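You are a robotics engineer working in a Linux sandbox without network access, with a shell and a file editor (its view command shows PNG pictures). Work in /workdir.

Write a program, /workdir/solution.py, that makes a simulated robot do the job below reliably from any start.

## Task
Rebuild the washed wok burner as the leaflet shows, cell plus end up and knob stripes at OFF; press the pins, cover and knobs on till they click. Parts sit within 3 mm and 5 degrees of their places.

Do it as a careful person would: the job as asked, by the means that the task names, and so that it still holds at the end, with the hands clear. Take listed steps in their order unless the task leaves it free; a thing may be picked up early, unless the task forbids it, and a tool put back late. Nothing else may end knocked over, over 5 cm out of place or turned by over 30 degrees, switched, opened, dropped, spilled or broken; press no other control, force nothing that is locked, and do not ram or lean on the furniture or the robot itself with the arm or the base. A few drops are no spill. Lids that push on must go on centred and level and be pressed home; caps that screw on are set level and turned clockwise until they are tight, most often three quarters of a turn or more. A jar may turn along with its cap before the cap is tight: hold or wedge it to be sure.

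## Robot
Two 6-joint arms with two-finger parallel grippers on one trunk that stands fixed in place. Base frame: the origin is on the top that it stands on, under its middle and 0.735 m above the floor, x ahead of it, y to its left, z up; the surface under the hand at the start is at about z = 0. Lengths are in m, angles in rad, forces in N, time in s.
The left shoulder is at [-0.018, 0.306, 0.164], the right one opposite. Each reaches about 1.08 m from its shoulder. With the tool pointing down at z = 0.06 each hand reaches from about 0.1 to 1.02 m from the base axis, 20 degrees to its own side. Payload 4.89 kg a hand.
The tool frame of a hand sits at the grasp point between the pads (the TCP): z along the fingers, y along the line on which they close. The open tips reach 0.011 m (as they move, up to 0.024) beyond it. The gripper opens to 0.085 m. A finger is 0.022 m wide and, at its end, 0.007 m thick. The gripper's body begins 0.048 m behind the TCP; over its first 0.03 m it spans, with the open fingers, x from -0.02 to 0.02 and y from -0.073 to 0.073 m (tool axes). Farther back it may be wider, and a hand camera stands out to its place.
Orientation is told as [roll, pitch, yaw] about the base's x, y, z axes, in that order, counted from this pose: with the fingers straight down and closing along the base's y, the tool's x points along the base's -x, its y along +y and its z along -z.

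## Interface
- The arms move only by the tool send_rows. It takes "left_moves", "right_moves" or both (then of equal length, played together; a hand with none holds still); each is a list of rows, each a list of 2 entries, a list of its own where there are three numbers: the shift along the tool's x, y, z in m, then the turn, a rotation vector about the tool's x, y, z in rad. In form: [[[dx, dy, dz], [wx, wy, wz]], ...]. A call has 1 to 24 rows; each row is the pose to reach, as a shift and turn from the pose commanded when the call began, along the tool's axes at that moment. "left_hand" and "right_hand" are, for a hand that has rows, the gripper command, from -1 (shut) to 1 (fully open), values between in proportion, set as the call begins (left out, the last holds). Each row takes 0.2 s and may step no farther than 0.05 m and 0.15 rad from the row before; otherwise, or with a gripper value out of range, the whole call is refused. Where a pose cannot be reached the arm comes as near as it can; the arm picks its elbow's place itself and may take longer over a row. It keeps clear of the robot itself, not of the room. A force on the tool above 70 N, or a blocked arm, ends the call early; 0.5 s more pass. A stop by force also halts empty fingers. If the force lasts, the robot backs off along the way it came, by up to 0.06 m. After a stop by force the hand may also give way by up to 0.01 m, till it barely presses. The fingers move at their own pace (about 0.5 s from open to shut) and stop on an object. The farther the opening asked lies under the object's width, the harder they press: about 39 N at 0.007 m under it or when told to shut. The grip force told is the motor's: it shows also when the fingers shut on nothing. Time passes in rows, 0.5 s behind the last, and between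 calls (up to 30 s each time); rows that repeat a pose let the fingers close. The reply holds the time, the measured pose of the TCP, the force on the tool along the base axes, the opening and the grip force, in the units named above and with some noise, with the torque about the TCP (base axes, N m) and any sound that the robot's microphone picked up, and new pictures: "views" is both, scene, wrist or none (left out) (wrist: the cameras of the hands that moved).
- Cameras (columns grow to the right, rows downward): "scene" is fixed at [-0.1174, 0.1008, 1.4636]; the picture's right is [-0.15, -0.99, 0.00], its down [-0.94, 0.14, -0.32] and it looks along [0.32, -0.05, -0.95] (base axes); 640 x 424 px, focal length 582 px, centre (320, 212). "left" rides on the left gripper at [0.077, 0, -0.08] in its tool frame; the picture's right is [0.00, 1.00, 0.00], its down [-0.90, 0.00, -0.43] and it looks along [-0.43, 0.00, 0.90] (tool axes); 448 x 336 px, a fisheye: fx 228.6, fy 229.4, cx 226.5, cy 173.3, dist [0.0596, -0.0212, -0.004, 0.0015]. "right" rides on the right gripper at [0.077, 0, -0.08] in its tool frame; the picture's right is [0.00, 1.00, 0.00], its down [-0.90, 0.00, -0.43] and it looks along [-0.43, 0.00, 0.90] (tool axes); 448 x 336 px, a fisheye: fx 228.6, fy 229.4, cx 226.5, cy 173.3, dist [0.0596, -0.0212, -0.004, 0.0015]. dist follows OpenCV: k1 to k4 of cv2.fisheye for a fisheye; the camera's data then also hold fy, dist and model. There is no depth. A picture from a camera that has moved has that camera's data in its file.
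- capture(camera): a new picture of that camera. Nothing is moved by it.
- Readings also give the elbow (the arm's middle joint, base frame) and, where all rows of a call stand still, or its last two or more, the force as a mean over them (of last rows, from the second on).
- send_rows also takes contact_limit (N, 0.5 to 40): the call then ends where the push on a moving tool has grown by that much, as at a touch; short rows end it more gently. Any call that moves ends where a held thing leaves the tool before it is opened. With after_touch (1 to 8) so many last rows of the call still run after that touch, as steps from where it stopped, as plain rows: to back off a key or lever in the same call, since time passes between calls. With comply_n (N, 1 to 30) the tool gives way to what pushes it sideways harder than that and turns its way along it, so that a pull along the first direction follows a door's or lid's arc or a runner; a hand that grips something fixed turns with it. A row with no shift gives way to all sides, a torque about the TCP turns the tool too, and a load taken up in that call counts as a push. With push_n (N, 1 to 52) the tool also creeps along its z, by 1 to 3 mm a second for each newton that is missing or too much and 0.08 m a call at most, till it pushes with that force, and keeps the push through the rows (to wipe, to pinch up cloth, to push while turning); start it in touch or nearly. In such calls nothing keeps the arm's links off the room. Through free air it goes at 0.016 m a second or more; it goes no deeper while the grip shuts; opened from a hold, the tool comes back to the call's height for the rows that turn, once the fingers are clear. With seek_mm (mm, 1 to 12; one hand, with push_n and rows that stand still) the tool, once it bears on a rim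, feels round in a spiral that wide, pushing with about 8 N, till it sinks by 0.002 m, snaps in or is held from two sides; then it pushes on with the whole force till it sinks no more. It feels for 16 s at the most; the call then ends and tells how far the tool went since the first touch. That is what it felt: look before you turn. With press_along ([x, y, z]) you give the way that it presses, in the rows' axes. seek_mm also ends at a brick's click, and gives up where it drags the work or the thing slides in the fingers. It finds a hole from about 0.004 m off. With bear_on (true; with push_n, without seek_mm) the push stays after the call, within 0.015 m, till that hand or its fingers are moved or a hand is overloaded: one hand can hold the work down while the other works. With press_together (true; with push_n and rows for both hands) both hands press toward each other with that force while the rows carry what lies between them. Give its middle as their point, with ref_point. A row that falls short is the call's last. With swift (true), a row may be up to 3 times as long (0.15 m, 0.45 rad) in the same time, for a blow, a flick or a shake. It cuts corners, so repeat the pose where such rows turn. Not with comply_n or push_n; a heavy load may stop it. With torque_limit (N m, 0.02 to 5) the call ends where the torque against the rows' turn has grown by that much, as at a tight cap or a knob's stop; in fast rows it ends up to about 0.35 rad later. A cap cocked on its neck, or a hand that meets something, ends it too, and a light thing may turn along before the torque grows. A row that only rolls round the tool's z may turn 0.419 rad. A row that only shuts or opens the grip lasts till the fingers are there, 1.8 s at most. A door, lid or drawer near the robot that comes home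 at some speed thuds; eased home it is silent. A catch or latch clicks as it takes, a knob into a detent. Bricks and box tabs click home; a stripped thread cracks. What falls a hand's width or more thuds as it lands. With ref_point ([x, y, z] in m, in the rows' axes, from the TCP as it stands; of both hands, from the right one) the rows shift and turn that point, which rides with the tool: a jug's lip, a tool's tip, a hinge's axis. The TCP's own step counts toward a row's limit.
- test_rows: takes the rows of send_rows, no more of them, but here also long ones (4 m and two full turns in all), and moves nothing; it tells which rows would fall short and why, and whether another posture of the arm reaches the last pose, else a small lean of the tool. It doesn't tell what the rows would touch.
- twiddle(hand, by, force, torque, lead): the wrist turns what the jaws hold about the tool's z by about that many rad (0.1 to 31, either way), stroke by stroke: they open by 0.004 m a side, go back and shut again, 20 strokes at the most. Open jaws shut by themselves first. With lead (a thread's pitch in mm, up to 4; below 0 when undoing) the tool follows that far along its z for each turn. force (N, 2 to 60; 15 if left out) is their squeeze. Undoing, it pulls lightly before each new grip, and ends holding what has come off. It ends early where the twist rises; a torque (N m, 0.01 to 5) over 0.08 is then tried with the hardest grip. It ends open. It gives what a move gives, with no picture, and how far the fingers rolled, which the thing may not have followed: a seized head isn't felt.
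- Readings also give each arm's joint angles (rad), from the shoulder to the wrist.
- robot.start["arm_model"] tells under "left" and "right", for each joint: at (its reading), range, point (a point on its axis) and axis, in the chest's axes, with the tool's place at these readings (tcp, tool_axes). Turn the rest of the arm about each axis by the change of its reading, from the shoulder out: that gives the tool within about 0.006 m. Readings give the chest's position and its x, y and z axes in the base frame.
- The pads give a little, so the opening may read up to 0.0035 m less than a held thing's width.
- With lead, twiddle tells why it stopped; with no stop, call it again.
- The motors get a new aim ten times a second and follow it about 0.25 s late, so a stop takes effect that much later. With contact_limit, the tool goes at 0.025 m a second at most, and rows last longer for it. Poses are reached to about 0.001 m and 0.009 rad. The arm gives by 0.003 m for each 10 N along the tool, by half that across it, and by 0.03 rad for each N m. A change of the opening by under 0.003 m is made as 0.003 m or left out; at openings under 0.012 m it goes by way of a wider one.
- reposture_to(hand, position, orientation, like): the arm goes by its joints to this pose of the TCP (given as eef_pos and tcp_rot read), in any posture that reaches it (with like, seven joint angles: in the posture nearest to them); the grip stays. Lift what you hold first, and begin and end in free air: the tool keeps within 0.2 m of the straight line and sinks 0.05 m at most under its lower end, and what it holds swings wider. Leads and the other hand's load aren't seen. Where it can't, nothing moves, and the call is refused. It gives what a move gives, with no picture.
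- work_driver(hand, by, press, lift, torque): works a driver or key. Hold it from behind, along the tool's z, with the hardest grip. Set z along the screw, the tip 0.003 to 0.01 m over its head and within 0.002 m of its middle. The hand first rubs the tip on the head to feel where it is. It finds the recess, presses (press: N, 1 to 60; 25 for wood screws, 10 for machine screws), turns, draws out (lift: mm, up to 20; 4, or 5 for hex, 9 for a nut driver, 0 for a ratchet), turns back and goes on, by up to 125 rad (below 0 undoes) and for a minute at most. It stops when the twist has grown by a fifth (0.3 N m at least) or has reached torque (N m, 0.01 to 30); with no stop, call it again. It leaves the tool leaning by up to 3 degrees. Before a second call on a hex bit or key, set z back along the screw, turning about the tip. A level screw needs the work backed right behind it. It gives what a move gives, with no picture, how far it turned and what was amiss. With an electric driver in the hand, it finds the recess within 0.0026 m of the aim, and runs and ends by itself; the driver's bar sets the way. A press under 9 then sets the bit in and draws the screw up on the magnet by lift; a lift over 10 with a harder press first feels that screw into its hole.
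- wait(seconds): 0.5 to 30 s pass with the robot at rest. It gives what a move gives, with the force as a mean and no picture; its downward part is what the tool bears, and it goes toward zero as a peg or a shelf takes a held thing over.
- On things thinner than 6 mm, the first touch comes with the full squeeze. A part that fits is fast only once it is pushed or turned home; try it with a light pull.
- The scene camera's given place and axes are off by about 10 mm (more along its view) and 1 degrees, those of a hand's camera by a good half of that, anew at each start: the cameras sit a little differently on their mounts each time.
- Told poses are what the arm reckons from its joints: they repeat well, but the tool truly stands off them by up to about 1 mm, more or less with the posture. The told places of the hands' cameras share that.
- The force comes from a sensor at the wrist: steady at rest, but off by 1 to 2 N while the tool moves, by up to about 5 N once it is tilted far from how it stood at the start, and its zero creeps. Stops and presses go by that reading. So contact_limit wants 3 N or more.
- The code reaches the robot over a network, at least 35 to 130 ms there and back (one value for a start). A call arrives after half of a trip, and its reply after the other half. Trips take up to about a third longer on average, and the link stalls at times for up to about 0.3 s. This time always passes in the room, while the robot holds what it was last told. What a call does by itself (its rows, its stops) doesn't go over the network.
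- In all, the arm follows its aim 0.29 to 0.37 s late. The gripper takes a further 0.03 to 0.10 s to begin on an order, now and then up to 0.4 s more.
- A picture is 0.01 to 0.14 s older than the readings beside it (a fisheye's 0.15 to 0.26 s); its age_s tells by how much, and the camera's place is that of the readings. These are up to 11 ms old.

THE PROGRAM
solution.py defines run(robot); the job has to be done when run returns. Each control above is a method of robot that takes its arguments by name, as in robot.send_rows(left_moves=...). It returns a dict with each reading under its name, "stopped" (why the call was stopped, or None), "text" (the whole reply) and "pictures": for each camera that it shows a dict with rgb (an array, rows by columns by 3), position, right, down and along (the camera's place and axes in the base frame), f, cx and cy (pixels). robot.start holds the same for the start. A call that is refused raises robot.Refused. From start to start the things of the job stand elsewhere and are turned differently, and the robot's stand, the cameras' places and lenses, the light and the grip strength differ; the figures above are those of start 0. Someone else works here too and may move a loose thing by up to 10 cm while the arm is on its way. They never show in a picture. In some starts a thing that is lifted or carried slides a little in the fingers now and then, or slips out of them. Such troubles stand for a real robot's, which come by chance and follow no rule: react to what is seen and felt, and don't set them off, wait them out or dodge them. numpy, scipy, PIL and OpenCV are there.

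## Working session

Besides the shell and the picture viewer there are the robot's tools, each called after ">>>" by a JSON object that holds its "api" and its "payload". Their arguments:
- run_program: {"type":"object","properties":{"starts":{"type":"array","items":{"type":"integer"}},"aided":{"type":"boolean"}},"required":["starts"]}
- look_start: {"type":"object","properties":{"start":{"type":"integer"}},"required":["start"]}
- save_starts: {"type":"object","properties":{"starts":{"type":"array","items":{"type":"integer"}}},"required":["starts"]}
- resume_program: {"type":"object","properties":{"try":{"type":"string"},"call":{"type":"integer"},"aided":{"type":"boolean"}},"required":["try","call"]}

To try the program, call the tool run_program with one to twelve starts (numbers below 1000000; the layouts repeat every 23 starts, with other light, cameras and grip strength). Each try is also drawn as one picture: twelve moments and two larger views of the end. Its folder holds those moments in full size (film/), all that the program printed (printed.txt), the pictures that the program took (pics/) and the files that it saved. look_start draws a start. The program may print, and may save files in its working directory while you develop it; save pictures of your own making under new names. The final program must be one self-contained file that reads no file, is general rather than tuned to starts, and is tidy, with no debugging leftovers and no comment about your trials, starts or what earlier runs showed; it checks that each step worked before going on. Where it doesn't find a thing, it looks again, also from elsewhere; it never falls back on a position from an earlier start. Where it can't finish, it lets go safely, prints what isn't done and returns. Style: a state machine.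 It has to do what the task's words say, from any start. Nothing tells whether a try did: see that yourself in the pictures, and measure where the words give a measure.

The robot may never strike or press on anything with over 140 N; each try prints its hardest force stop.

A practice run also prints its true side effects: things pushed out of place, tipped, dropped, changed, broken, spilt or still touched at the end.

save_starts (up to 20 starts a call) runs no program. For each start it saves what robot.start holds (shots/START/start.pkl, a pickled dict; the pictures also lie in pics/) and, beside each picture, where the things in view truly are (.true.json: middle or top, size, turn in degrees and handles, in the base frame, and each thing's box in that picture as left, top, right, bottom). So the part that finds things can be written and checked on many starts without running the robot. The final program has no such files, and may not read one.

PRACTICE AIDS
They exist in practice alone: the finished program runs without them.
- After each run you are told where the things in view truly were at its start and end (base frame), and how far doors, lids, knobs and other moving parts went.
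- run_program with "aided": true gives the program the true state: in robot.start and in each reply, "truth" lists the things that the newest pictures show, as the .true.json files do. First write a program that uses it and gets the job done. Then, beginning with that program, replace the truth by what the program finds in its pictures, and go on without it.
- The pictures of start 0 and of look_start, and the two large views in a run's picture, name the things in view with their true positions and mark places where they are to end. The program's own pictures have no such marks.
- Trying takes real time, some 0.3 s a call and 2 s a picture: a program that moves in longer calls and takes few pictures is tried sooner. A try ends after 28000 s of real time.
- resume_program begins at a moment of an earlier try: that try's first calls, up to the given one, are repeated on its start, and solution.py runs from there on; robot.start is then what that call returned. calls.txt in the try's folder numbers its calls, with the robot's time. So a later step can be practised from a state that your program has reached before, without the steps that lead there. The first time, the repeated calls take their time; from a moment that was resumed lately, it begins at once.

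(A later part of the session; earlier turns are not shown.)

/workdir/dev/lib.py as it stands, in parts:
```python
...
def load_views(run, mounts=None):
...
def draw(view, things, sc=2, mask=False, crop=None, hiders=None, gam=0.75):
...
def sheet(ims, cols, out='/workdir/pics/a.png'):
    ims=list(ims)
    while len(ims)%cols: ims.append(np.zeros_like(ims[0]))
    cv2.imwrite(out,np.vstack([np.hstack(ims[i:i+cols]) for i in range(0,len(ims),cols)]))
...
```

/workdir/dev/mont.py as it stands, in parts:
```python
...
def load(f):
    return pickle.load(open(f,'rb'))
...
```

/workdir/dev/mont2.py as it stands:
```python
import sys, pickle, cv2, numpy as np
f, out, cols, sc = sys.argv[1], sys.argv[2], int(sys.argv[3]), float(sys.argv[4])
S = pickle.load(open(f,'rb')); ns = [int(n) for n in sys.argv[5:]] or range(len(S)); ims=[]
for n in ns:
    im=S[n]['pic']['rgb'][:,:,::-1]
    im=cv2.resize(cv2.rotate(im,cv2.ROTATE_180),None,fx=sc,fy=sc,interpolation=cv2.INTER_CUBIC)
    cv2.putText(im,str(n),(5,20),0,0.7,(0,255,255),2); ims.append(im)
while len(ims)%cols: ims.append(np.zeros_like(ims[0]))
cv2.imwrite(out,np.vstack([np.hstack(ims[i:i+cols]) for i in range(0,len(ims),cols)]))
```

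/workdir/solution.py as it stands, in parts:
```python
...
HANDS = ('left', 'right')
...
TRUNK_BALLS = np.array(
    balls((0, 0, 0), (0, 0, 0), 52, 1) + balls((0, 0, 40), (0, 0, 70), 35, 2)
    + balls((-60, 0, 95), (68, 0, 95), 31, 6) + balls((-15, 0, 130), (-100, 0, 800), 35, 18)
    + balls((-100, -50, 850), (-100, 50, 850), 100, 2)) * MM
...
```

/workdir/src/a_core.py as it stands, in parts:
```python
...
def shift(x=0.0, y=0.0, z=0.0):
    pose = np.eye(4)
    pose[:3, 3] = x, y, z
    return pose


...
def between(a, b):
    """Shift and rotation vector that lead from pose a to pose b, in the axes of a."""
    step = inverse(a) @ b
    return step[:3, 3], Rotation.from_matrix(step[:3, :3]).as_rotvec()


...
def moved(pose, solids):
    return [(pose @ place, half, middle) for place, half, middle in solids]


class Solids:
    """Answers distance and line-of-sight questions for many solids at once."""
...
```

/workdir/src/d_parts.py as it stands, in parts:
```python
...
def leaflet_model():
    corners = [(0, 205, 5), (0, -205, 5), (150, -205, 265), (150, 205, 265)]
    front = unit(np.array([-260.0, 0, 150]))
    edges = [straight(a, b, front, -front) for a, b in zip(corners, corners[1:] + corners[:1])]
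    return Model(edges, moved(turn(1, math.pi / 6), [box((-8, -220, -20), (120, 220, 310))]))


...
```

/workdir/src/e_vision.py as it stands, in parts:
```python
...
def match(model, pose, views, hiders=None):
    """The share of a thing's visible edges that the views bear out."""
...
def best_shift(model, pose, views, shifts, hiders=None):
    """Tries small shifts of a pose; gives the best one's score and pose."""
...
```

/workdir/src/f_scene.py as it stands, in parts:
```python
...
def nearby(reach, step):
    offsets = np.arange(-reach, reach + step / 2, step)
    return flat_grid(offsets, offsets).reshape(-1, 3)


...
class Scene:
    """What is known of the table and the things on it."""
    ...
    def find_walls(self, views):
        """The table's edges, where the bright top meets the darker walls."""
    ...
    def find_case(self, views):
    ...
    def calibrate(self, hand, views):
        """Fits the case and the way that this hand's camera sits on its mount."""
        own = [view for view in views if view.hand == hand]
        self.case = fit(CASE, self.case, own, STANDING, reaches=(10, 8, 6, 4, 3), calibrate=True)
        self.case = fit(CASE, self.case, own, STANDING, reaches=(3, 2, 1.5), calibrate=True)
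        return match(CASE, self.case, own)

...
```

```bash
cd /workdir && cat src/f_scene.py dev/t_find.py dev/lib.py dev/m6.py
```

```text
# ---------------------------------------------------------------- finding things

CELL_SIZE = 0.002
GOOD_MATCH = 0.5
STANDING = [0.01, 0.01, 1e-6, 1e-6, 1e-6, 0.2]
LOOSE = [0.01, 0.01, 0.01, 0.3, 0.3, 0.3]


def colour_map(image, colour):
    """How much each pixel of a balanced picture looks like the named colour."""
    red, green, blue = np.moveaxis(image, -1, 0)
    if colour == 'dark':
        return ramp(-image.max(-1), -0.55, -0.35)
    if colour == 'speck':
        level = np.log(image.mean(-1) + 0.05)
        return ramp(np.abs(cv2.GaussianBlur(level, (0, 0), 1) - cv2.GaussianBlur(level, (0, 0), 3.5)), 0.005, 0.05)
    if colour == 'teal':
        return ramp((green - red) / (green + red + 0.1), 0.005, 0.035) * ramp(green, 0.3, 0.5)
    warmth = (red - blue) / (red + blue + 0.1)
    if colour == 'blue':
        return ramp(-warmth, 0.1, 0.22)
    hue = (green - blue) / np.maximum(red - blue, 0.01)
    low, high = {'red': (-0.4, 0.2), 'copper': (0.15, 0.52), 'brass': (0.52, 1.1)}[colour]
    return ramp(warmth, 0.12, 0.3) * ramp(hue, low - 0.05, low + 0.05) * ramp(-hue, -high - 0.05, -high + 0.05)


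def flat_grid(xs, ys, height=0.0):
    return np.stack(np.broadcast_arrays(np.asarray(xs)[None, :], np.asarray(ys)[:, None], height), -1)


def nearby(reach, step):
    offsets = np.arange(-reach, reach + step / 2, step)
    return flat_grid(offsets, offsets).reshape(-1, 3)


def chart(views, area, height, colour, hiders):
    """Colour and edge directions on a level plane, as all the views together show them."""
    coarse = flat_grid(*(np.arange(low, high, 4 * CELL_SIZE) for low, high in area), height)
    size = (coarse.shape[1] * 4, coarse.shape[0] * 4)
    total, weights = np.zeros((*size[::-1], 3), np.float32), np.full(size[::-1], 0.1, np.float32)
    for view in views:
        pixels, seen = view.sees(coarse)
        distance = norm(coarse - view.eye)
        seen &= distance < 0.6
        if seen.any():
            seen[seen] = ~hiders.hide(coarse[seen], view.eye)
            weight = cv2.erode(np.float32(seen * np.minimum(0.3 / distance, 1.3) ** 3), np.ones((2, 2)))
            weight = cv2.resize(weight, size)
            flat = sample(view.image, cv2.resize(np.float32(pixels), size))
            total[..., :2] += grain(flat, 0.025) * weight[..., None]
            if colour:
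                total[..., 2] += colour_map(flat, colour) * weight
            weights += weight
    return total / weights[..., None], coarse[0, 0] - [1.5 * CELL_SIZE, 1.5 * CELL_SIZE, 0]


def stencil(model, level, spin):
    """What a chart shows of a thing, sliced at a level: its rims and its coloured area."""
    half = math.ceil((np.hypot(*model.edges[:, 0, :2].T).max() + 0.012) / CELL_SIZE)
    offsets = np.arange(-half, half + 1) * CELL_SIZE
    grid = flat_grid(offsets, offsets, level - 0.5 * MM)
    distance = model.bulk.distance(carry(turn(2, -spin), grid.reshape(-1, 3))).reshape(grid.shape[:2])
    inside, around = distance < 0, (distance > 0.003) & (distance < 0.011)
    kernel = np.zeros(grid.shape, np.float32)
    kernel[..., 2] = inside / inside.sum() - 0.7 * around / around.sum()
    edges = edges_moved(turn(2, spin), model.edges)
    rims = edges[(np.abs(edges[:, 0, 2] - level) < 0.8 * MM) & (np.abs(edges[:, 1, 2]) < 0.1)]
    for place, tangent in rims[:, :2]:
        column, row = np.round(place[:2] / CELL_SIZE).astype(int) + half
        kernel[row, column, :2] -= doubled(tangent) / len(rims)
    return kernel


def spots(model, colour, level, spins, views, area, floor, hiders, count):
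    """The likeliest poses of a thing that stands on a floor at the given height."""
    evidence, corner = chart(views, area, floor + level, colour, hiders)
    responses = [cv2.filter2D(evidence[..., channel], -1, kernel[..., channel], borderType=cv2.BORDER_CONSTANT)
                 for kernel in (stencil(model, level, spin) for spin in spins) for channel in range(3)]
    responses = np.reshape(responses, (len(spins), 3, *evidence.shape[:2]))
    rims, tint = responses[:, :2].sum(1), responses[:, 2]
    responses = np.minimum(tint + rims, 2 * tint) if colour else rims
    best = responses.max(0)
    rows, columns = np.nonzero((best == maximum_filter(best, 9)) & (best > (0.25 if colour else 0.17)))
    order = np.argsort(-best[rows, columns])[:count]
    return [shift(corner[0] + column * CELL_SIZE, corner[1] + row * CELL_SIZE, floor)
            @ turn(2, spins[responses[:, row, column].argmax()]) for row, column in zip(rows[order], columns[order])]


def closest(views, point, count=5):
    """The nearest views that show a point."""
    shown = [view for view in views if view.sees(point[None])[1][0]]
    return sorted(shown, key=lambda view: norm(view.eye - point))[:count]


def stripe_turned(pose, views):
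    """A knob's pose, turned so that its x runs along the white stripe, and how clear that is."""
    angles = np.linspace(0, TURN, 120, endpoint=False)
    radii = np.linspace(5, 16, 8)[:, None] * MM
    points = carry(pose, np.stack(np.broadcast_arrays(radii * np.cos(angles), radii * np.sin(angles), 0.024), -1))
    total, counts = np.zeros(len(angles)), np.full(len(angles), 0.5)
    for view in views:
        pixels, seen = view.sees(points)
        level = sample(view.image, pixels).mean(-1)
        sides = np.maximum(np.roll(level, 12, 1), np.roll(level, -12, 1))
        total += ((level - sides) / (level + sides + 0.1) * seen).sum(0)
        counts += seen.sum(0)
    score = total / counts
    near = np.abs(wrap(angles - angles[score.argmax()])) < 0.3
    mean = (np.maximum(score - score.max() / 2, 0) * near * np.exp(1j * angles)).sum()
    return pose @ turn(2, np.angle(mean)), score.max()


@dataclass(eq=False)
class Part:
    kind: Kind
    pose: np.ndarray = None      # None while it isn't known to lie anywhere
    seat: np.ndarray = None      # in the case's frame, once it sits there

    @property
    def middle(self):
        return carry(self.pose, self.kind.model.middle)


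class Scene:
    """What is known of the table and the things on it."""

    def __init__(self, robot_balls):
        self.mounts = {hand: np.eye(4) for hand in HANDS}
        self.case = self.mat = self.leaflet = None
        self.parts = [Part(kind) for kind in KINDS for _ in kind.seats]
        low = (robot_balls[:, :3] - robot_balls[:, 3:]).min(0)
        high = (robot_balls[:, :3] + robot_balls[:, 3:]).max(0)
        self.far = max(high[0], 0.7)
        self.right, self.left = min(low[1], -BASE[1] - 0.1), max(high[1], BASE[1] + 0.1)

    @property
    def area(self):
        return (-0.06, self.far), (self.right, self.left)

    def fixtures(self):
        solids = [box((-2000, -2000, -100), (2000, 2000, 0))]
        for model, pose in ((CASE, self.case), (MAT, self.mat), (LEAFLET, self.leaflet)):
            solids += moved(pose, model.solids) if pose is not None else []
        return solids

    def things(self, *without):
        return self.fixtures() + [solid for part in self.parts if part.pose is not None and part not in without
                                  for solid in moved(part.pose, part.kind.model.solids)]

    def walls(self):
        return [box((-2000, -3000, 0), (2000, self.right / MM, 2000)),
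                box((-2000, self.left / MM, 0), (2000, 3000, 2000)),
                box((self.far / MM, -2000, 0), (3000, 2000, 2000))]

    def find_walls(self, views):
        """The table's edges, where the bright top meets the darker walls."""
        def edge(places, others, across):
            points = flat_grid(places, others)[..., ::1] if across == 0 else flat_grid(others, places).swapaxes(0, 1)
            total, counts = 0, 10
            for view in views:
                pixels, seen = view.sees(points)
                level = np.log(sample(view.image, pixels).mean(-1) + 0.05)
                seen = seen[:, :-4] & seen[:, 4:]
                total += (np.clip(level[:, :-4] - level[:, 4:], -0.3, 0.3) * seen).sum(0)
                counts += seen.sum(0)
            score = total / counts
            return places[score.argmax() + 2] if score.max() > 0.13 else None

        along = np.arange(0, 0.6, 0.02)
        found = (edge(np.arange(-0.45, -1.2, -0.002), along, 1), edge(np.arange(0.45, 1.2, 0.002), along, 1),
                 edge(np.arange(0.6, 1.0, 0.002), np.arange(-0.5, 0, 0.02), 0))
        self.right, self.left, self.far = (old if new is None else new for old, new
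                                           in zip((self.right, self.left, self.far), found))
        return dict(zip(('right', 'left', 'far'), found))

    def find_case(self, views):
        tried = []
        for spot in spots(CASE, 'dark', 0.1, [0], views, self.area, 0, Solids(self.walls()), 2):
            near = closest(views, carry(spot, [0, 0, 0.1]), 4)
            tried += [best_shift(CASE, spot @ turn(2, spin), near, nearby(0.012, 0.003))
                      for spin in np.arange(0, TURN, 0.07)]
        fitted = [fit(CASE, pose, views, STANDING, reaches=(8, 5, 3))
                  for _, pose in sorted(tried, key=lambda entry: -entry[0])[:1]]
        if fitted and match(CASE, fitted[0], views) > 0.3:
            self.case = fitted[0]
            return True
        return False

    def calibrate(self, hand, views):
        """Fits the case and the way that this hand's camera sits on its mount."""
        own = [view for view in views if view.hand == hand]
        self.case = fit(CASE, self.case, own, STANDING, reaches=(10, 8, 6, 4, 3), calibrate=True)
        self.case = fit(CASE, self.case, own, STANDING, reaches=(3, 2, 1.5), calibrate=True)
        return match(CASE, self.case, own)

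    def find_leaflet(self, views):
        hiders = Solids(moved(self.case, CASE.solids))
        score, pose = max((best_shift(LEAFLET, shift(x, y), views, nearby(0.03, 0.004), hiders)
                           for x in self.far - np.array([0.17, 0.23])
                           for y in np.arange(self.right + 0.23, self.left - 0.2, 0.06)), key=lambda entry: entry[0])
        self.leaflet = pose if score > 0.2 else None

    def find_mat(self, views):
        hiders = Solids(self.fixtures())
        tried = []
        for spot in spots(MAT, 'teal', 0.008, np.arange(0, TURN / 2, 0.1), views, self.area, 0, hiders, 1):
            middle = spot @ shift(*MAT.middle[:2])
            near = closest(views, middle[:3, 3], 4)
            tried += [best_shift(MAT, middle @ turn(2, quarter * TURN / 4 + spin) @ shift(*-MAT.middle[:2]),
                                 near, nearby(0.018, 0.003), hiders)
                      for quarter in range(4) for spin in np.arange(-0.12, 0.13, 0.03)]
        if tried:
            pose = fit(MAT, max(tried, key=lambda entry: entry[0])[1], near, STANDING, hiders)
            if match(MAT, pose, near, hiders) > 0.35:
                self.mat = pose

    def floor_under(self, point):
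        """The height of the table, the mat or the deck there."""
        heights = np.arange(0, 0.11, 0.5 * MM) + 0.25 * MM
        column = np.column_stack(np.broadcast_arrays(point[0], point[1], heights))
        return heights[np.argmax(Solids(self.fixtures()).distance(column) > 0)] - 0.25 * MM

    def measure(self, kind, pose, views, hiders):
        """Refines a part's pose; it is taken to stand level unless a lean fits clearly better."""
        model = kind.model
        middle = carry(pose, model.middle)
        level = shift(*middle[:2]) @ turn(2, heading(pose)) @ shift(*-model.middle[:2])
        level[2, 3] = self.floor_under(middle)
        if kind.model is ARM and 0 < level[2, 3] < 0.03:
            level[2, 3] = 0
        results = []
        for start, slack, handicap in ((level, STANDING, 0), (pose, LOOSE, 0.07)):
            start = best_shift(model, start, views, nearby(0.006, 0.0015), hiders)[1]
            if model is KNOB:
                start = stripe_turned(fit(model, start, views, slack, hiders, (4, 3)), views)[0]
            result = fit(model, start, views, slack, hiders, (4, 3, 2, 1.5))
            results.append((match(model, result, views, hiders) - handicap, result))
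        score, pose = max(results, key=lambda entry: entry[0])
        if model in (KNOB, COVER) and (stripe_turned(pose, views)[1] > 0.1) != (model is KNOB):
            score -= 0.3
        return score, pose

    def toppled(self, kind, pose, views, hiders):
        """The best poses for a part that leans or lies where an upright one was guessed."""
        model, tried = kind.model, []
        x, y, _ = carry(pose, model.middle)
        floor = self.floor_under((x, y))
        for lean, spin in itertools.product((0.5, 0.95, TURN / 4), np.arange(0, TURN, TURN / 18)):
            rest = turn(2, spin) @ turn(0, lean) @ shift(*-model.middle)
            rest = shift(x, y, floor - carry(rest, model.edges[:, 0])[:, 2].min()) @ rest
            tried.append(best_shift(model, rest, views[:3], nearby(0.012, 0.002), hiders))
        return [pose for _, pose in sorted(tried, key=lambda entry: -entry[0])[:4]]

    def candidates(self, kind, views, area, floors, count):
        hiders = Solids(self.things())
        level = kind.level * MM
        spins = np.arange(0, TURN, 0.26) if kind.model is ARM else [0]
        guesses = [spot for floor in floors
                   for spot in spots(kind.model, kind.colour, level, spins, views, area, floor, hiders, count)]
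        if kind.model is ARM and self.mat is not None:
            guesses = [self.mat @ seat for seat in seats(RACK, 0)] + guesses[:count - len(RACK)]
        found = []
        for guess in guesses:
            near = closest(views, carry(guess, [0, 0, level]))
            if near:
                results = [self.measure(kind, guess, near, hiders)]
                if kind.topples and results[0][0] < 0.6:
                    results += [self.measure(kind, pose, near, hiders) for pose in self.toppled(kind, guess, near, hiders)]
                found.append(max(results, key=lambda entry: entry[0]))
        return found

    def vacant(self, kind, pose):
        """Whether a part could be there without running into what is known."""
        cores = [carry(pose @ place, [max(middle, 0), 0, 0]) for place, _, middle in kind.model.solids]
        return Solids(self.things() + self.walls()).distance(np.array(cores)).min() > -0.5 * MM

    def find_parts(self, views, area=None, floors=(0.004,), wanted=None):
        """Looks for the parts whose places aren't known, the plainest kinds first."""
        for colours in (('blue', 'brass', 'red', 'copper'), ('dark', None), ('speck',)):
            missing = [part for part in wanted or self.parts if part.pose is None and part.kind.colour in colours]
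            found = [(score, kind, pose) for kind in dict.fromkeys(part.kind for part in missing)
                     for score, pose in self.candidates(kind, views, area or self.area, floors, len(kind.seats) + 4)]
            for score, kind, pose in sorted(found, key=lambda entry: -entry[0]):
                part = next((part for part in missing if part.kind is kind and part.pose is None), None)
                ok = part and score > GOOD_MATCH and self.vacant(kind, pose)
                trace(kind.name, round(score, 2), (carry(pose, kind.model.middle) / MM).round(), round(tilt(pose), 2), 'TAKEN' if ok else '')
                if ok:
                    part.pose = pose
exec(open('/workdir/dev/lib.py').read())
VERB='-v' in sys.argv
def trace(*a):
    if VERB: print('   ',*a)
def truth(s):
    out={}
    for f in glob.glob(f'/workdir/shots/{s}/pics/*.true.json'):
        for t in json.load(open(f))['things']: out[t['name'],tuple(np.round(t['centre'],3))]=t
    return list(out.values())
def report(S,s):
    T=truth(s%23)
    for p in S.parts:
        if p.pose is None: print('  MISSING',p.kind.name); continue
        c=[t for t in T if p.kind.name.split()[-1] in t['name'].split()[-2:] and (p.kind.name!='cell' or 'red' in t['name'])]
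        t=min(c,key=lambda t:norm(t['centre']-p.middle)) if c else None
        d=None if t is None else ((p.middle-t['centre'])/MM).round(1)
        if t is None or norm(d)>2.5 or tilt(p.pose)>0 or t['tilt']>1: print('  ',p.kind.name,(p.middle/MM).round(),d,'tilt',round(math.degrees(tilt(p.pose))),t and t['tilt'])
if __name__=='__main__':
  for run in [a for a in sys.argv[1:] if a[0]!='-']:
    s=int(run.split('start')[1]); t0=time.time()
    S=Scene(TRUNK_BALLS); V,_=load_views(run,S.mounts)
    print(run,'case',S.find_case([v for v in V if v.hand=='right'][:2]), (S.case[:2,3]/MM).round(1), round(heading(S.case),3), round(time.time()-t0,1))
    for h in HANDS: print(h,S.calibrate(h,V).round(2),(S.case[:2,3]/MM).round(1))
    print(S.find_walls(V), round(time.time()-t0,1)); S.find_leaflet(V); print('leaflet',S.leaflet[:2,3].round(3), round(time.time()-t0,1)); S.find_mat(V); print('mat',S.mat[:2,3].round(4),round(heading(S.mat),3), round(time.time()-t0,1))
    S.find_parts(V); print(round(time.time()-t0,1)); report(S,s)
import pickle, glob, time, sys, os, json
for _f in sorted(glob.glob('/workdir/src/[a-y]_*.py')): exec(compile(open(_f).read(), _f, 'exec'))
def rot_of(rpy):
    T=np.eye(4); T[:3,:3]=Rotation.from_euler('xyz', rpy).as_matrix(); return T@DOWN
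def all_balls(q, w):
    return np.vstack([body_balls(h, q[h], np.vstack([PALM_BALLS, finger_balls(w[h])])) for h in HANDS]+[TRUNK_BALLS])
def load_views(run, mounts=None):
    mounts = mounts or {h: np.eye(4) for h in HANDS}; out=[]
    if os.path.exists(f'/workdir/runs/{run}/shots.pkl'):
        for s in pickle.load(open(f'/workdir/runs/{run}/shots.pkl','rb')):
            v=View(s['pic'], s['hand'], mounts, all_balls(s['q'], s['w'])); v.raw=s['pic']['rgb']; v.info=s; out.append(v)
    else:
        for f in sorted(glob.glob(f'/workdir/runs/{run}/shot_*.pkl')):
            s=pickle.load(open(f,'rb')); T=shift(*s['pose'][0]); T[:3,:3]=s['pose'][1]
            q=joints_for(s['hand'],T); tb=np.vstack([PALM_BALLS, finger_balls(0.085)])
            B=placed(T,tb)
            v=View(s['pic'], s['hand'], mounts, B); v.raw=s['pic']['rgb']; v.info=s; out.append(v)
    return out, mounts
def draw(view, things, sc=2, mask=False, crop=None, hiders=None, gam=0.75):
    im=cv2.resize(np.ascontiguousarray(view.raw[:,:,::-1]),None,fx=sc,fy=sc,interpolation=cv2.INTER_CUBIC)
    im=(255*(im/255.)**gam).astype(np.uint8)
    if mask:
        m=cv2.resize((view.robot_depth()<5).astype(np.uint8),im.shape[1::-1],interpolation=cv2.INTER_NEAREST)
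        cv2.drawContours(im,cv2.findContours(m,cv2.RETR_LIST,cv2.CHAIN_APPROX_NONE)[0],-1,(0,0,255),1)
    for model,pose in things:
        _,px,_,_,c=view.outline(model,pose,hiders)
        for (u,v),k in zip((px+.5)*sc-.5,c): cv2.circle(im,(int(round(u*4)),int(round(v*4))),3 if sc<4 else 5,(0,255,0) if k else (255,0,255),-1,cv2.LINE_AA,2)
    if crop is not None:
        c=(view.project(np.array(crop[0]))+.5)*sc; im=cv2.getRectSubPix(im,(crop[1],crop[1]),(float(c[0]),float(c[1])))
    return cv2.rotate(im,cv2.ROTATE_180)
def sheet(ims, cols, out='/workdir/pics/a.png'):
    ims=list(ims)
    while len(ims)%cols: ims.append(np.zeros_like(ims[0]))
    cv2.imwrite(out,np.vstack([np.hstack(ims[i:i+cols]) for i in range(0,len(ims),cols)]))
def fit_shape(build, prm, free, pose, views, slack, hiders=None, rounds=(3,2,2,1.5,1.5)):
    prm=dict(prm)
    for reach in rounds:
        m=build(prm); pose=fit(m,pose,views,slack,hiders,(reach,))
        D=[]
        for k in free:
            p2=dict(prm); p2[k]+=1e-4; e=build(p2).edges
            D.append((e[:,0]-m.edges[:,0])/1e-4 if e.shape==m.edges.shape else (m.edges[:,0]-build({**prm,k:prm[k]-1e-4}).edges[:,0])/1e-4)
        from scipy.spatial import cKDTree
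        tree=cKDTree(m.edges[:,0]); A=[];b=[];w=[]
        for v in views:
            P,px,n,sl,c=v.outline(m,pose,hiders)
            if len(P)<6: continue
            idx=tree.query(carry(inverse(pose),P))[1]; miss,st=v.nearest_edges(px,n,reach); pull=np.einsum('nij,nj->ni',sl,n)
            A.append(np.column_stack([(pull*(d[idx]@pose[:3,:3].T)).sum(1) for d in D]+[pull[:,0]*MM,pull[:,1]*MM])); b.append(miss); w.append(ramp(st,.005,.05))
        A=np.vstack(A);b=np.hstack(b);w=np.hstack(w);x=np.zeros(A.shape[1])
        for wd in (.6,.4,.3):
            t=w/(1+((b-A@x)/(wd*reach))**2); H=A.T*t@A+np.eye(len(x))*.3; x=np.linalg.solve(H,A.T@(t*b))
        for k,d in zip(free,x): prm[k]+=d
    sd=np.sqrt(np.diag(np.linalg.inv(H)))*.4
    print({k:f'{prm[k]:.2f}±{s:.2f}' for k,s in zip(free,sd)}, (pose[:3,3]/MM).round(1), 'tilt',round(tilt(pose),3),'match',round(match(build(prm),pose,views,hiders),2))
    return prm,pose
import pickle
def run(robot):
    a = Arms(robot); shots = []
    B = np.vstack([a.balls(h) for h in HANDS])
    lo = min(-0.52, (B[:,1]-B[:,3]).min()); hi = max(0.565, (B[:,1]+B[:,3]).max())
    S = Solids([box((-900,-2000,-100),(2000,2000,120)), box((-900,-2000,0),(2000,lo/MM,2000)), box((-900,hi/MM,0),(2000,2000,2000)),
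                box((735,-2000,0),(2000,2000,2000)), box((620,-30,0),(800,800,290))])
    def keep(h):
        if h in a.reply['pictures']:
            shots.append(dict(hand=h, pic=a.reply['pictures'][h], pose=a.pose(h), q={k:a.joints(k) for k in HANDS}, w={k:a.width(k) for k in HANDS}))
    def goq(h, q, rest=2, **kw):
        g = a.gauge(h, S)
        if q is None or min(g(q)) < 0: print('skip', h, q if q is None else g(q)); return False
        path = a.route(h, q, g)
        if path is None: print('no route'); return False
        t0 = a.reply['t']; why = a.follow(h, path, rest=rest, **kw)
        m, s = between(a.pose(h), tool_pose(h, q))
        print(h, len(path), why, round(a.reply['t']-t0, 1), (m/MM).round(1), s.round(3))
        return True
    for h in HANDS: keep(h)
    park = np.array([0, -0.5, 1.0, 0.5, math.pi/2, 0])
    goq('right', park, 0)
    for h, sg in (('left', 1), ('right', -1)):
        views = [(0.32,0.08,0.27,0), (0.33,0.0,0.2,-1.2), (0.38,0.08,0.2,0.9), (0.52,0.1,0.24,0), (0.48,0.33,0.24,0), (0.3,0.36,0.24,0), (0.3,0.42,0.24,1.3), (0.17,0.17,0.24,0)]
        if h == 'right' and lo < -0.6: views += [(0.45, -lo-0.15, 0.24, 0.3), (0.27, -lo-0.13, 0.24, 0.8)]
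        for x, y, z, yaw in views:
            if goq(h, joints_for(h, shift(x, y*sg, z) @ turn(2, yaw*sg) @ DOWN), 2):
                p0 = a.pose(h); pic = robot.capture(camera=h)['pictures'][h]
                a.reply['pictures'] = {h: pic}; keep(h)
        if h == 'left': goq(h, park, 0)
    for rest in (0, 1, 2, 3):
        goal = shift(y=0.12*(-1)**rest) @ a.pose('right'); a.line('right', goal, rest=rest); p = a.pose('right')
        a.reply = robot.wait(seconds=0.5)
        print('rest', rest, (between(goal, p)[0]/MM).round(1), (between(goal, a.pose('right'))[0]/MM).round(1), between(goal, a.pose('right'))[1].round(3))
    pickle.dump(shots, open('shots.pkl', 'wb'))
```

View /workdir/start0/pics/000_scene.png

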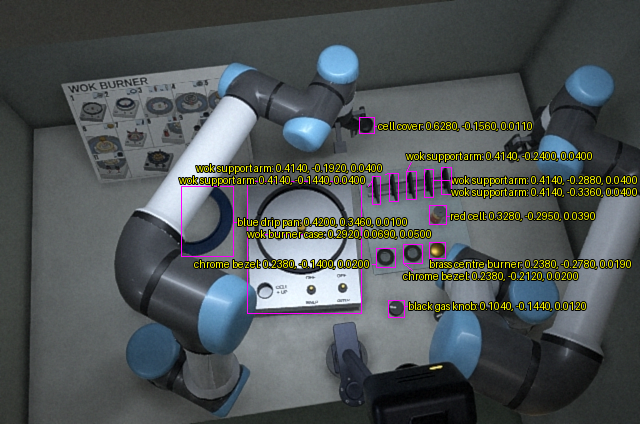

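```bash
cd /workdir && ls runs runs/009_start22 && python3 dev/mont2.py runs/009_start22/shots.pkl pics/a.png 5 0.8 && python3 - <<'E'
import json,glob
for s in (0,22):
    out={}
    for f in glob.glob(f'/workdir/shots/{s}/pics/*.true.json'):
        for t in json.load(open(f))['things']: out[t['name'],tuple(t['centre'])]=t
    for t in out.values(): print(s,{k:v for k,v in t.items() if k not in('box',)})
E
```

```text
runs:
002_start1
004_start0
005_start0
006_start1
007_start4
008_start1
009_start2
009_start22
009_start3
009_start5

runs/009_start22:
calls.txt
film
film.png
pics
printed.txt
shots.pkl
solution.py
0 {'name': 'wok burner case', 'centre': [0.292, 0.069, 0.05], 'size': [0.27, 0.32, 0.1], 'yaw': -95.0, 'tilt': 0, 'foot_top_z': [0.0, 0.1]}
0 {'name': 'blue drip pan', 'centre': [0.42, 0.346, 0.01], 'size': [0.212, 0.212, 0.02], 'yaw': -92.0, 'tilt': 0, 'foot_top_z': [0.0, 0.02]}
0 {'name': 'burner head', 'centre': [0.196, 0.298, 0.022], 'size': [0.1, 0.1, 0.044], 'yaw': -72.0, 'tilt': 0, 'foot_top_z': [0.0, 0.044]}
0 {'name': 'brass flame ring', 'centre': [0.227, 0.469, 0.008], 'size': [0.104, 0.104, 0.016], 'yaw': -112.0, 'tilt': 0, 'foot_top_z': [0.0, 0.016]}
0 {'name': 'brass centre burner', 'centre': [0.238, -0.278, 0.019], 'size': [0.04, 0.04, 0.022], 'yaw': -62.0, 'tilt': 0, 'foot_top_z': [0.008, 0.03]}
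0 {'name': 'red cell', 'centre': [0.328, -0.295, 0.039], 'size': [0.033, 0.033, 0.061], 'yaw': -90.0, 'tilt': 0, 'foot_top_z': [0.008, 0.069]}
0 {'name': 'wok support arm', 'centre': [0.414, -0.144, 0.04], 'size': [0.072, 0.006, 0.057], 'yaw': 0.0, 'tilt': 0, 'foot_top_z': [0.011, 0.068]}
0 {'name': 'wok support arm', 'centre': [0.414, -0.192, 0.04], 'size': [0.072, 0.006, 0.057], 'yaw': 0.0, 'tilt': 0, 'foot_top_z': [0.011, 0.068]}
0 {'name': 'wok support arm', 'centre': [0.414, -0.24, 0.04], 'size': [0.072, 0.006, 0.057], 'yaw': 0.0, 'tilt': 0, 'foot_top_z': [0.011, 0.068]}
0 {'name': 'wok support arm', 'centre': [0.414, -0.288, 0.04], 'size': [0.072, 0.006, 0.057], 'yaw': 0.0, 'tilt': 0, 'foot_top_z': [0.011, 0.068]}
0 {'name': 'wok support arm', 'centre': [0.414, -0.336, 0.04], 'size': [0.072, 0.006, 0.057], 'yaw': 0.0, 'tilt': 0, 'foot_top_z': [0.011, 0.068]}
0 {'name': 'chrome bezel', 'centre': [0.238, -0.14, 0.02], 'size': [0.048, 0.048, 0.009], 'yaw': -90.0, 'tilt': 0, 'foot_top_z': [0.015, 0.024]}
0 {'name': 'chrome bezel', 'centre': [0.238, -0.212, 0.02], 'size': [0.048, 0.048, 0.009], 'yaw': -90.0, 'tilt': 0, 'foot_top_z': [0.015, 0.024]}
0 {'name': 'cell cover', 'centre': [0.628, -0.156, 0.011], 'size': [0.043, 0.043, 0.021], 'yaw': -20.0, 'tilt': 0, 'foot_top_z': [0.0, 0.021]}
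0 {'name': 'white spark pin', 'centre': [0.186, -0.42, 0.022], 'size': [0.012, 0.012, 0.043], 'yaw': -110.0, 'tilt': 0, 'foot_top_z': [0.0, 0.043]}
0 {'name': 'black gas knob', 'centre': [0.104, -0.144, 0.012], 'size': [0.038, 0.038, 0.024], 'yaw': -15.0, 'tilt': 0, 'foot_top_z': [0.0, 0.024]}
22 {'name': 'wok burner case', 'centre': [0.307, -0.118, 0.05], 'size': [0.27, 0.32, 0.1], 'yaw': -90.0, 'tilt': 0, 'foot_top_z': [0.0, 0.1]}
22 {'name': 'blue drip pan', 'centre': [0.419, 0.142, 0.01], 'size': [0.212, 0.212, 0.02], 'yaw': 178.0, 'tilt': 0, 'foot_top_z': [0.0, 0.02]}
22 {'name': 'burner head', 'centre': [0.215, 0.086, 0.022], 'size': [0.1, 0.1, 0.044], 'yaw': -87.0, 'tilt': 0, 'foot_top_z': [0.0, 0.044]}
22 {'name': 'brass flame ring', 'centre': [0.111, 0.22, 0.008], 'size': [0.104, 0.104, 0.016], 'yaw': -6.0, 'tilt': 0, 'foot_top_z': [0.0, 0.016]}
22 {'name': 'brass centre burner', 'centre': [0.328, -0.445, 0.019], 'size': [0.04, 0.04, 0.022], 'yaw': -90.0, 'tilt': 0, 'foot_top_z': [0.008, 0.03]}
22 {'name': 'red cell', 'centre': [0.328, -0.495, 0.039], 'size': [0.033, 0.033, 0.061], 'yaw': -90.0, 'tilt': 0, 'foot_top_z': [0.008, 0.069]}
22 {'name': 'wok support arm', 'centre': [0.414, -0.344, 0.04], 'size': [0.072, 0.006, 0.057], 'yaw': 0.0, 'tilt': 0, 'foot_top_z': [0.011, 0.068]}
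22 {'name': 'wok support arm', 'centre': [0.414, -0.392, 0.04], 'size': [0.072, 0.006, 0.057], 'yaw': 0.0, 'tilt': 0, 'foot_top_z': [0.011, 0.068]}
22 {'name': 'wok support arm', 'centre': [0.414, -0.44, 0.04], 'size': [0.072, 0.006, 0.057], 'yaw': 0.0, 'tilt': 0, 'foot_top_z': [0.011, 0.068]}
22 {'name': 'wok support arm', 'centre': [0.414, -0.488, 0.04], 'size': [0.072, 0.006, 0.057], 'yaw': 0.0, 'tilt': 0, 'foot_top_z': [0.011, 0.068]}
22 {'name': 'wok support arm', 'centre': [0.414, -0.536, 0.04], 'size': [0.072, 0.006, 0.057], 'yaw': 0.0, 'tilt': 0, 'foot_top_z': [0.011, 0.068]}
22 {'name': 'chrome bezel', 'centre': [0.238, -0.34, 0.02], 'size': [0.048, 0.048, 0.009], 'yaw': -90.0, 'tilt': 0, 'foot_top_z': [0.015, 0.024]}
22 {'name': 'chrome bezel', 'centre': [0.238, -0.412, 0.02], 'size': [0.048, 0.048, 0.009], 'yaw': -90.0, 'tilt': 0, 'foot_top_z': [0.015, 0.024]}
22 {'name': 'cell cover', 'centre': [0.379, -0.644, 0.011], 'size': [0.043, 0.043, 0.021], 'yaw': -123.0, 'tilt': 0, 'foot_top_z': [0.0, 0.021]}
22 {'name': 'white spark pin', 'centre': [0.45, -0.313, 0.019], 'size': [0.012, 0.012, 0.043], 'yaw': -78.0, 'tilt': 52, 'foot_top_z': [0.0, 0.038]}
22 {'name': 'black gas knob', 'centre': [0.254, -0.479, 0.02], 'size': [0.038, 0.038, 0.024], 'yaw': -39.0, 'tilt': 0, 'foot_top_z': [0.008, 0.032]}
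```

View /workdir/pics/a.png

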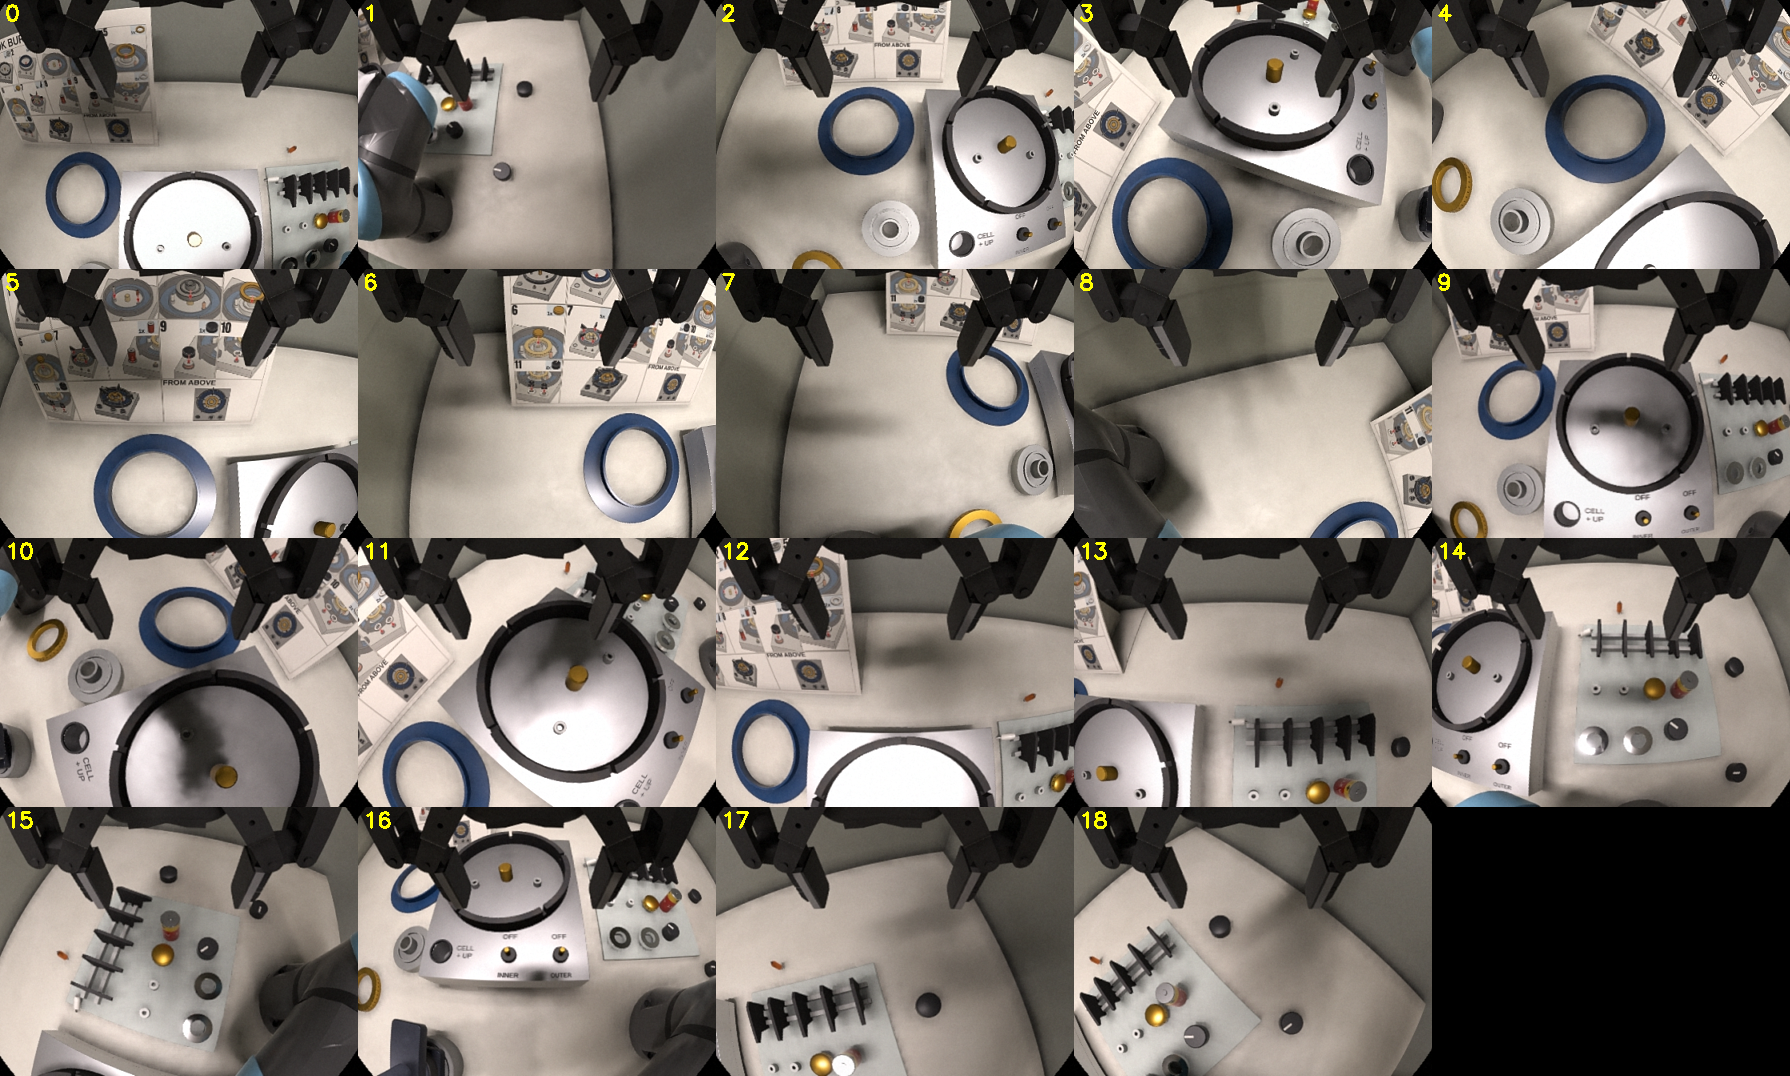

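```bash
cd /workdir && cat > dev/t_leaf.py <<'E'
exec(open('/workdir/dev/lib.py').read())
def trace(*a): pass
ims=[]
for run in ['009_start22','009_start2','009_start3','009_start5']:
    S=Scene(TRUNK_BALLS); V,_=load_views(run,S.mounts)
    S.find_case([v for v in V if v.hand=='right'][:2]+V[:3])
    for h in HANDS: S.calibrate(h,V)
    print(S.find_walls(V))
    hiders = Solids(moved(S.case, CASE.solids))
    R=[best_shift(LEAFLET, shift(x, y), V, nearby(0.03, 0.004), hiders) for x in S.far - np.array([0.17, 0.23]) for y in np.arange(S.right + 0.23, S.left - 0.2, 0.06)]
    R.sort(key=lambda e:-e[0]); print([(round(s,2),p[:2,3].round(3)) for s,p in R[:5]])
    p=shift(0.55,S.right+1.02)
    p=fit(LEAFLET,p,V,[.03,.03,.01,.01,.1,.05],hiders,(10,8,6,4,3)); print(p[:3,3],between(np.eye(4),p)[1],match(LEAFLET,p,V,hiders))
    ims+=[draw(V[i],[(LEAFLET,p)],1,hiders=hiders) for i in (0,5,6,12)]
sheet(ims,4)
E
python3 dev/t_leaf.py
```

```text
{'right': np.float64(-0.8420000000000003), 'left': np.float64(0.5720000000000001), 'far': np.float64(0.7420000000000001)}
[(np.float64(0.0), array([ 0.542, -0.642])), (np.float64(0.0), array([ 0.542, -0.582])), (np.float64(0.0), array([ 0.542, -0.522])), (np.float64(0.0), array([ 0.542, -0.462])), (np.float64(0.0), array([ 0.542, -0.402]))]
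[0.55  0.178 0.   ] [0. 0. 0.] 0.0
{'right': np.float64(-0.8420000000000003), 'left': np.float64(0.5660000000000001), 'far': np.float64(0.7420000000000001)}
[(np.float64(0.0), array([ 0.542, -0.642])), (np.float64(0.0), array([ 0.542, -0.582])), (np.float64(0.0), array([ 0.542, -0.522])), (np.float64(0.0), array([ 0.542, -0.462])), (np.float64(0.0), array([ 0.542, -0.402]))]
[0.55  0.178 0.   ] [0. 0. 0.] 0.0
{'right': np.float64(-0.7360000000000002), 'left': np.float64(0.6720000000000002), 'far': np.float64(0.7420000000000001)}
[(np.float64(0.0), array([ 0.542, -0.536])), (np.float64(0.0), array([ 0.542, -0.476])), (np.float64(0.0), array([ 0.542, -0.416])), (np.float64(0.0), array([ 0.542, -0.356])), (np.float64(0.0), array([ 0.542, -0.296]))]
[0.55  0.284 0.   ] [0. 0. 0.] 0.0
{'right': np.float64(-0.7420000000000002), 'left': np.float64(0.6700000000000002), 'far': np.float64(0.7480000000000001)}
[(np.float64(0.0), array([ 0.548, -0.542])), (np.float64(0.0), array([ 0.548, -0.482])), (np.float64(0.0), array([ 0.548, -0.422])), (np.float64(0.0), array([ 0.548, -0.362])), (np.float64(0.0), array([ 0.548, -0.302]))]
[0.55  0.278 0.   ] [0. 0. 0.] 0.0
```

```bash
cd /workdir && sed -i 's/box((-8, -220, -20), (120, 220, 310))/box((-2, -215, -20), (120, 215, 310))/' src/d_parts.py && python3 dev/t_leaf.py
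```

```text
{'right': np.float64(-0.8420000000000003), 'left': np.float64(0.5720000000000001), 'far': np.float64(0.7420000000000001)}
[(np.float64(0.56), array([0.538, 0.162])), (np.float64(0.55), array([0.542, 0.162])), (np.float64(0.41), array([0.542, 0.33 ])), (np.float64(0.4), array([0.542, 0.33 ])), (np.float64(0.35), array([0.542, 0.278]))]
[0.54751418 0.1690781  0.00408948] [-0.00588682 -0.02263927  0.00040117] 0.720677374945899
{'right': np.float64(-0.8420000000000003), 'left': np.float64(0.5660000000000001), 'far': np.float64(0.7420000000000001)}
[(np.float64(0.57), array([0.546, 0.202])), (np.float64(0.55), array([0.546, 0.198])), (np.float64(0.53), array([0.542, 0.194])), (np.float64(0.46), array([0.542, 0.206])), (np.float64(0.4), array([0.546, 0.362]))]
[0.54826513 0.19327881 0.00145469] [ 0.00491357 -0.00200569  0.02526744] 0.8744167146431546
{'right': np.float64(-0.7360000000000002), 'left': np.float64(0.6720000000000002), 'far': np.float64(0.7420000000000001)}
[(np.float64(0.54), array([0.55 , 0.244])), (np.float64(0.49), array([0.55 , 0.244])), (np.float64(0.49), array([0.542, 0.244])), (np.float64(0.47), array([0.542, 0.244])), (np.float64(0.36), array([0.55 , 0.304]))]
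[ 0.56415907  0.276707   -0.01622837] [-0.00977512 -0.03559192  0.00520807] 0.4750112178459552
{'right': np.float64(-0.7420000000000002), 'left': np.float64(0.6700000000000002), 'far': np.float64(0.7480000000000001)}
[(np.float64(0.57), array([0.548, 0.218])), (np.float64(0.51), array([0.548, 0.218])), (np.float64(0.41), array([0.548, 0.39 ])), (np.float64(0.39), array([0.548, 0.338])), (np.float64(0.36), array([0.548, 0.338]))]
[ 0.56074723  0.27647352 -0.01356328] [-0.07291407  0.01455792 -0.06259416] 0.504076210676722
```

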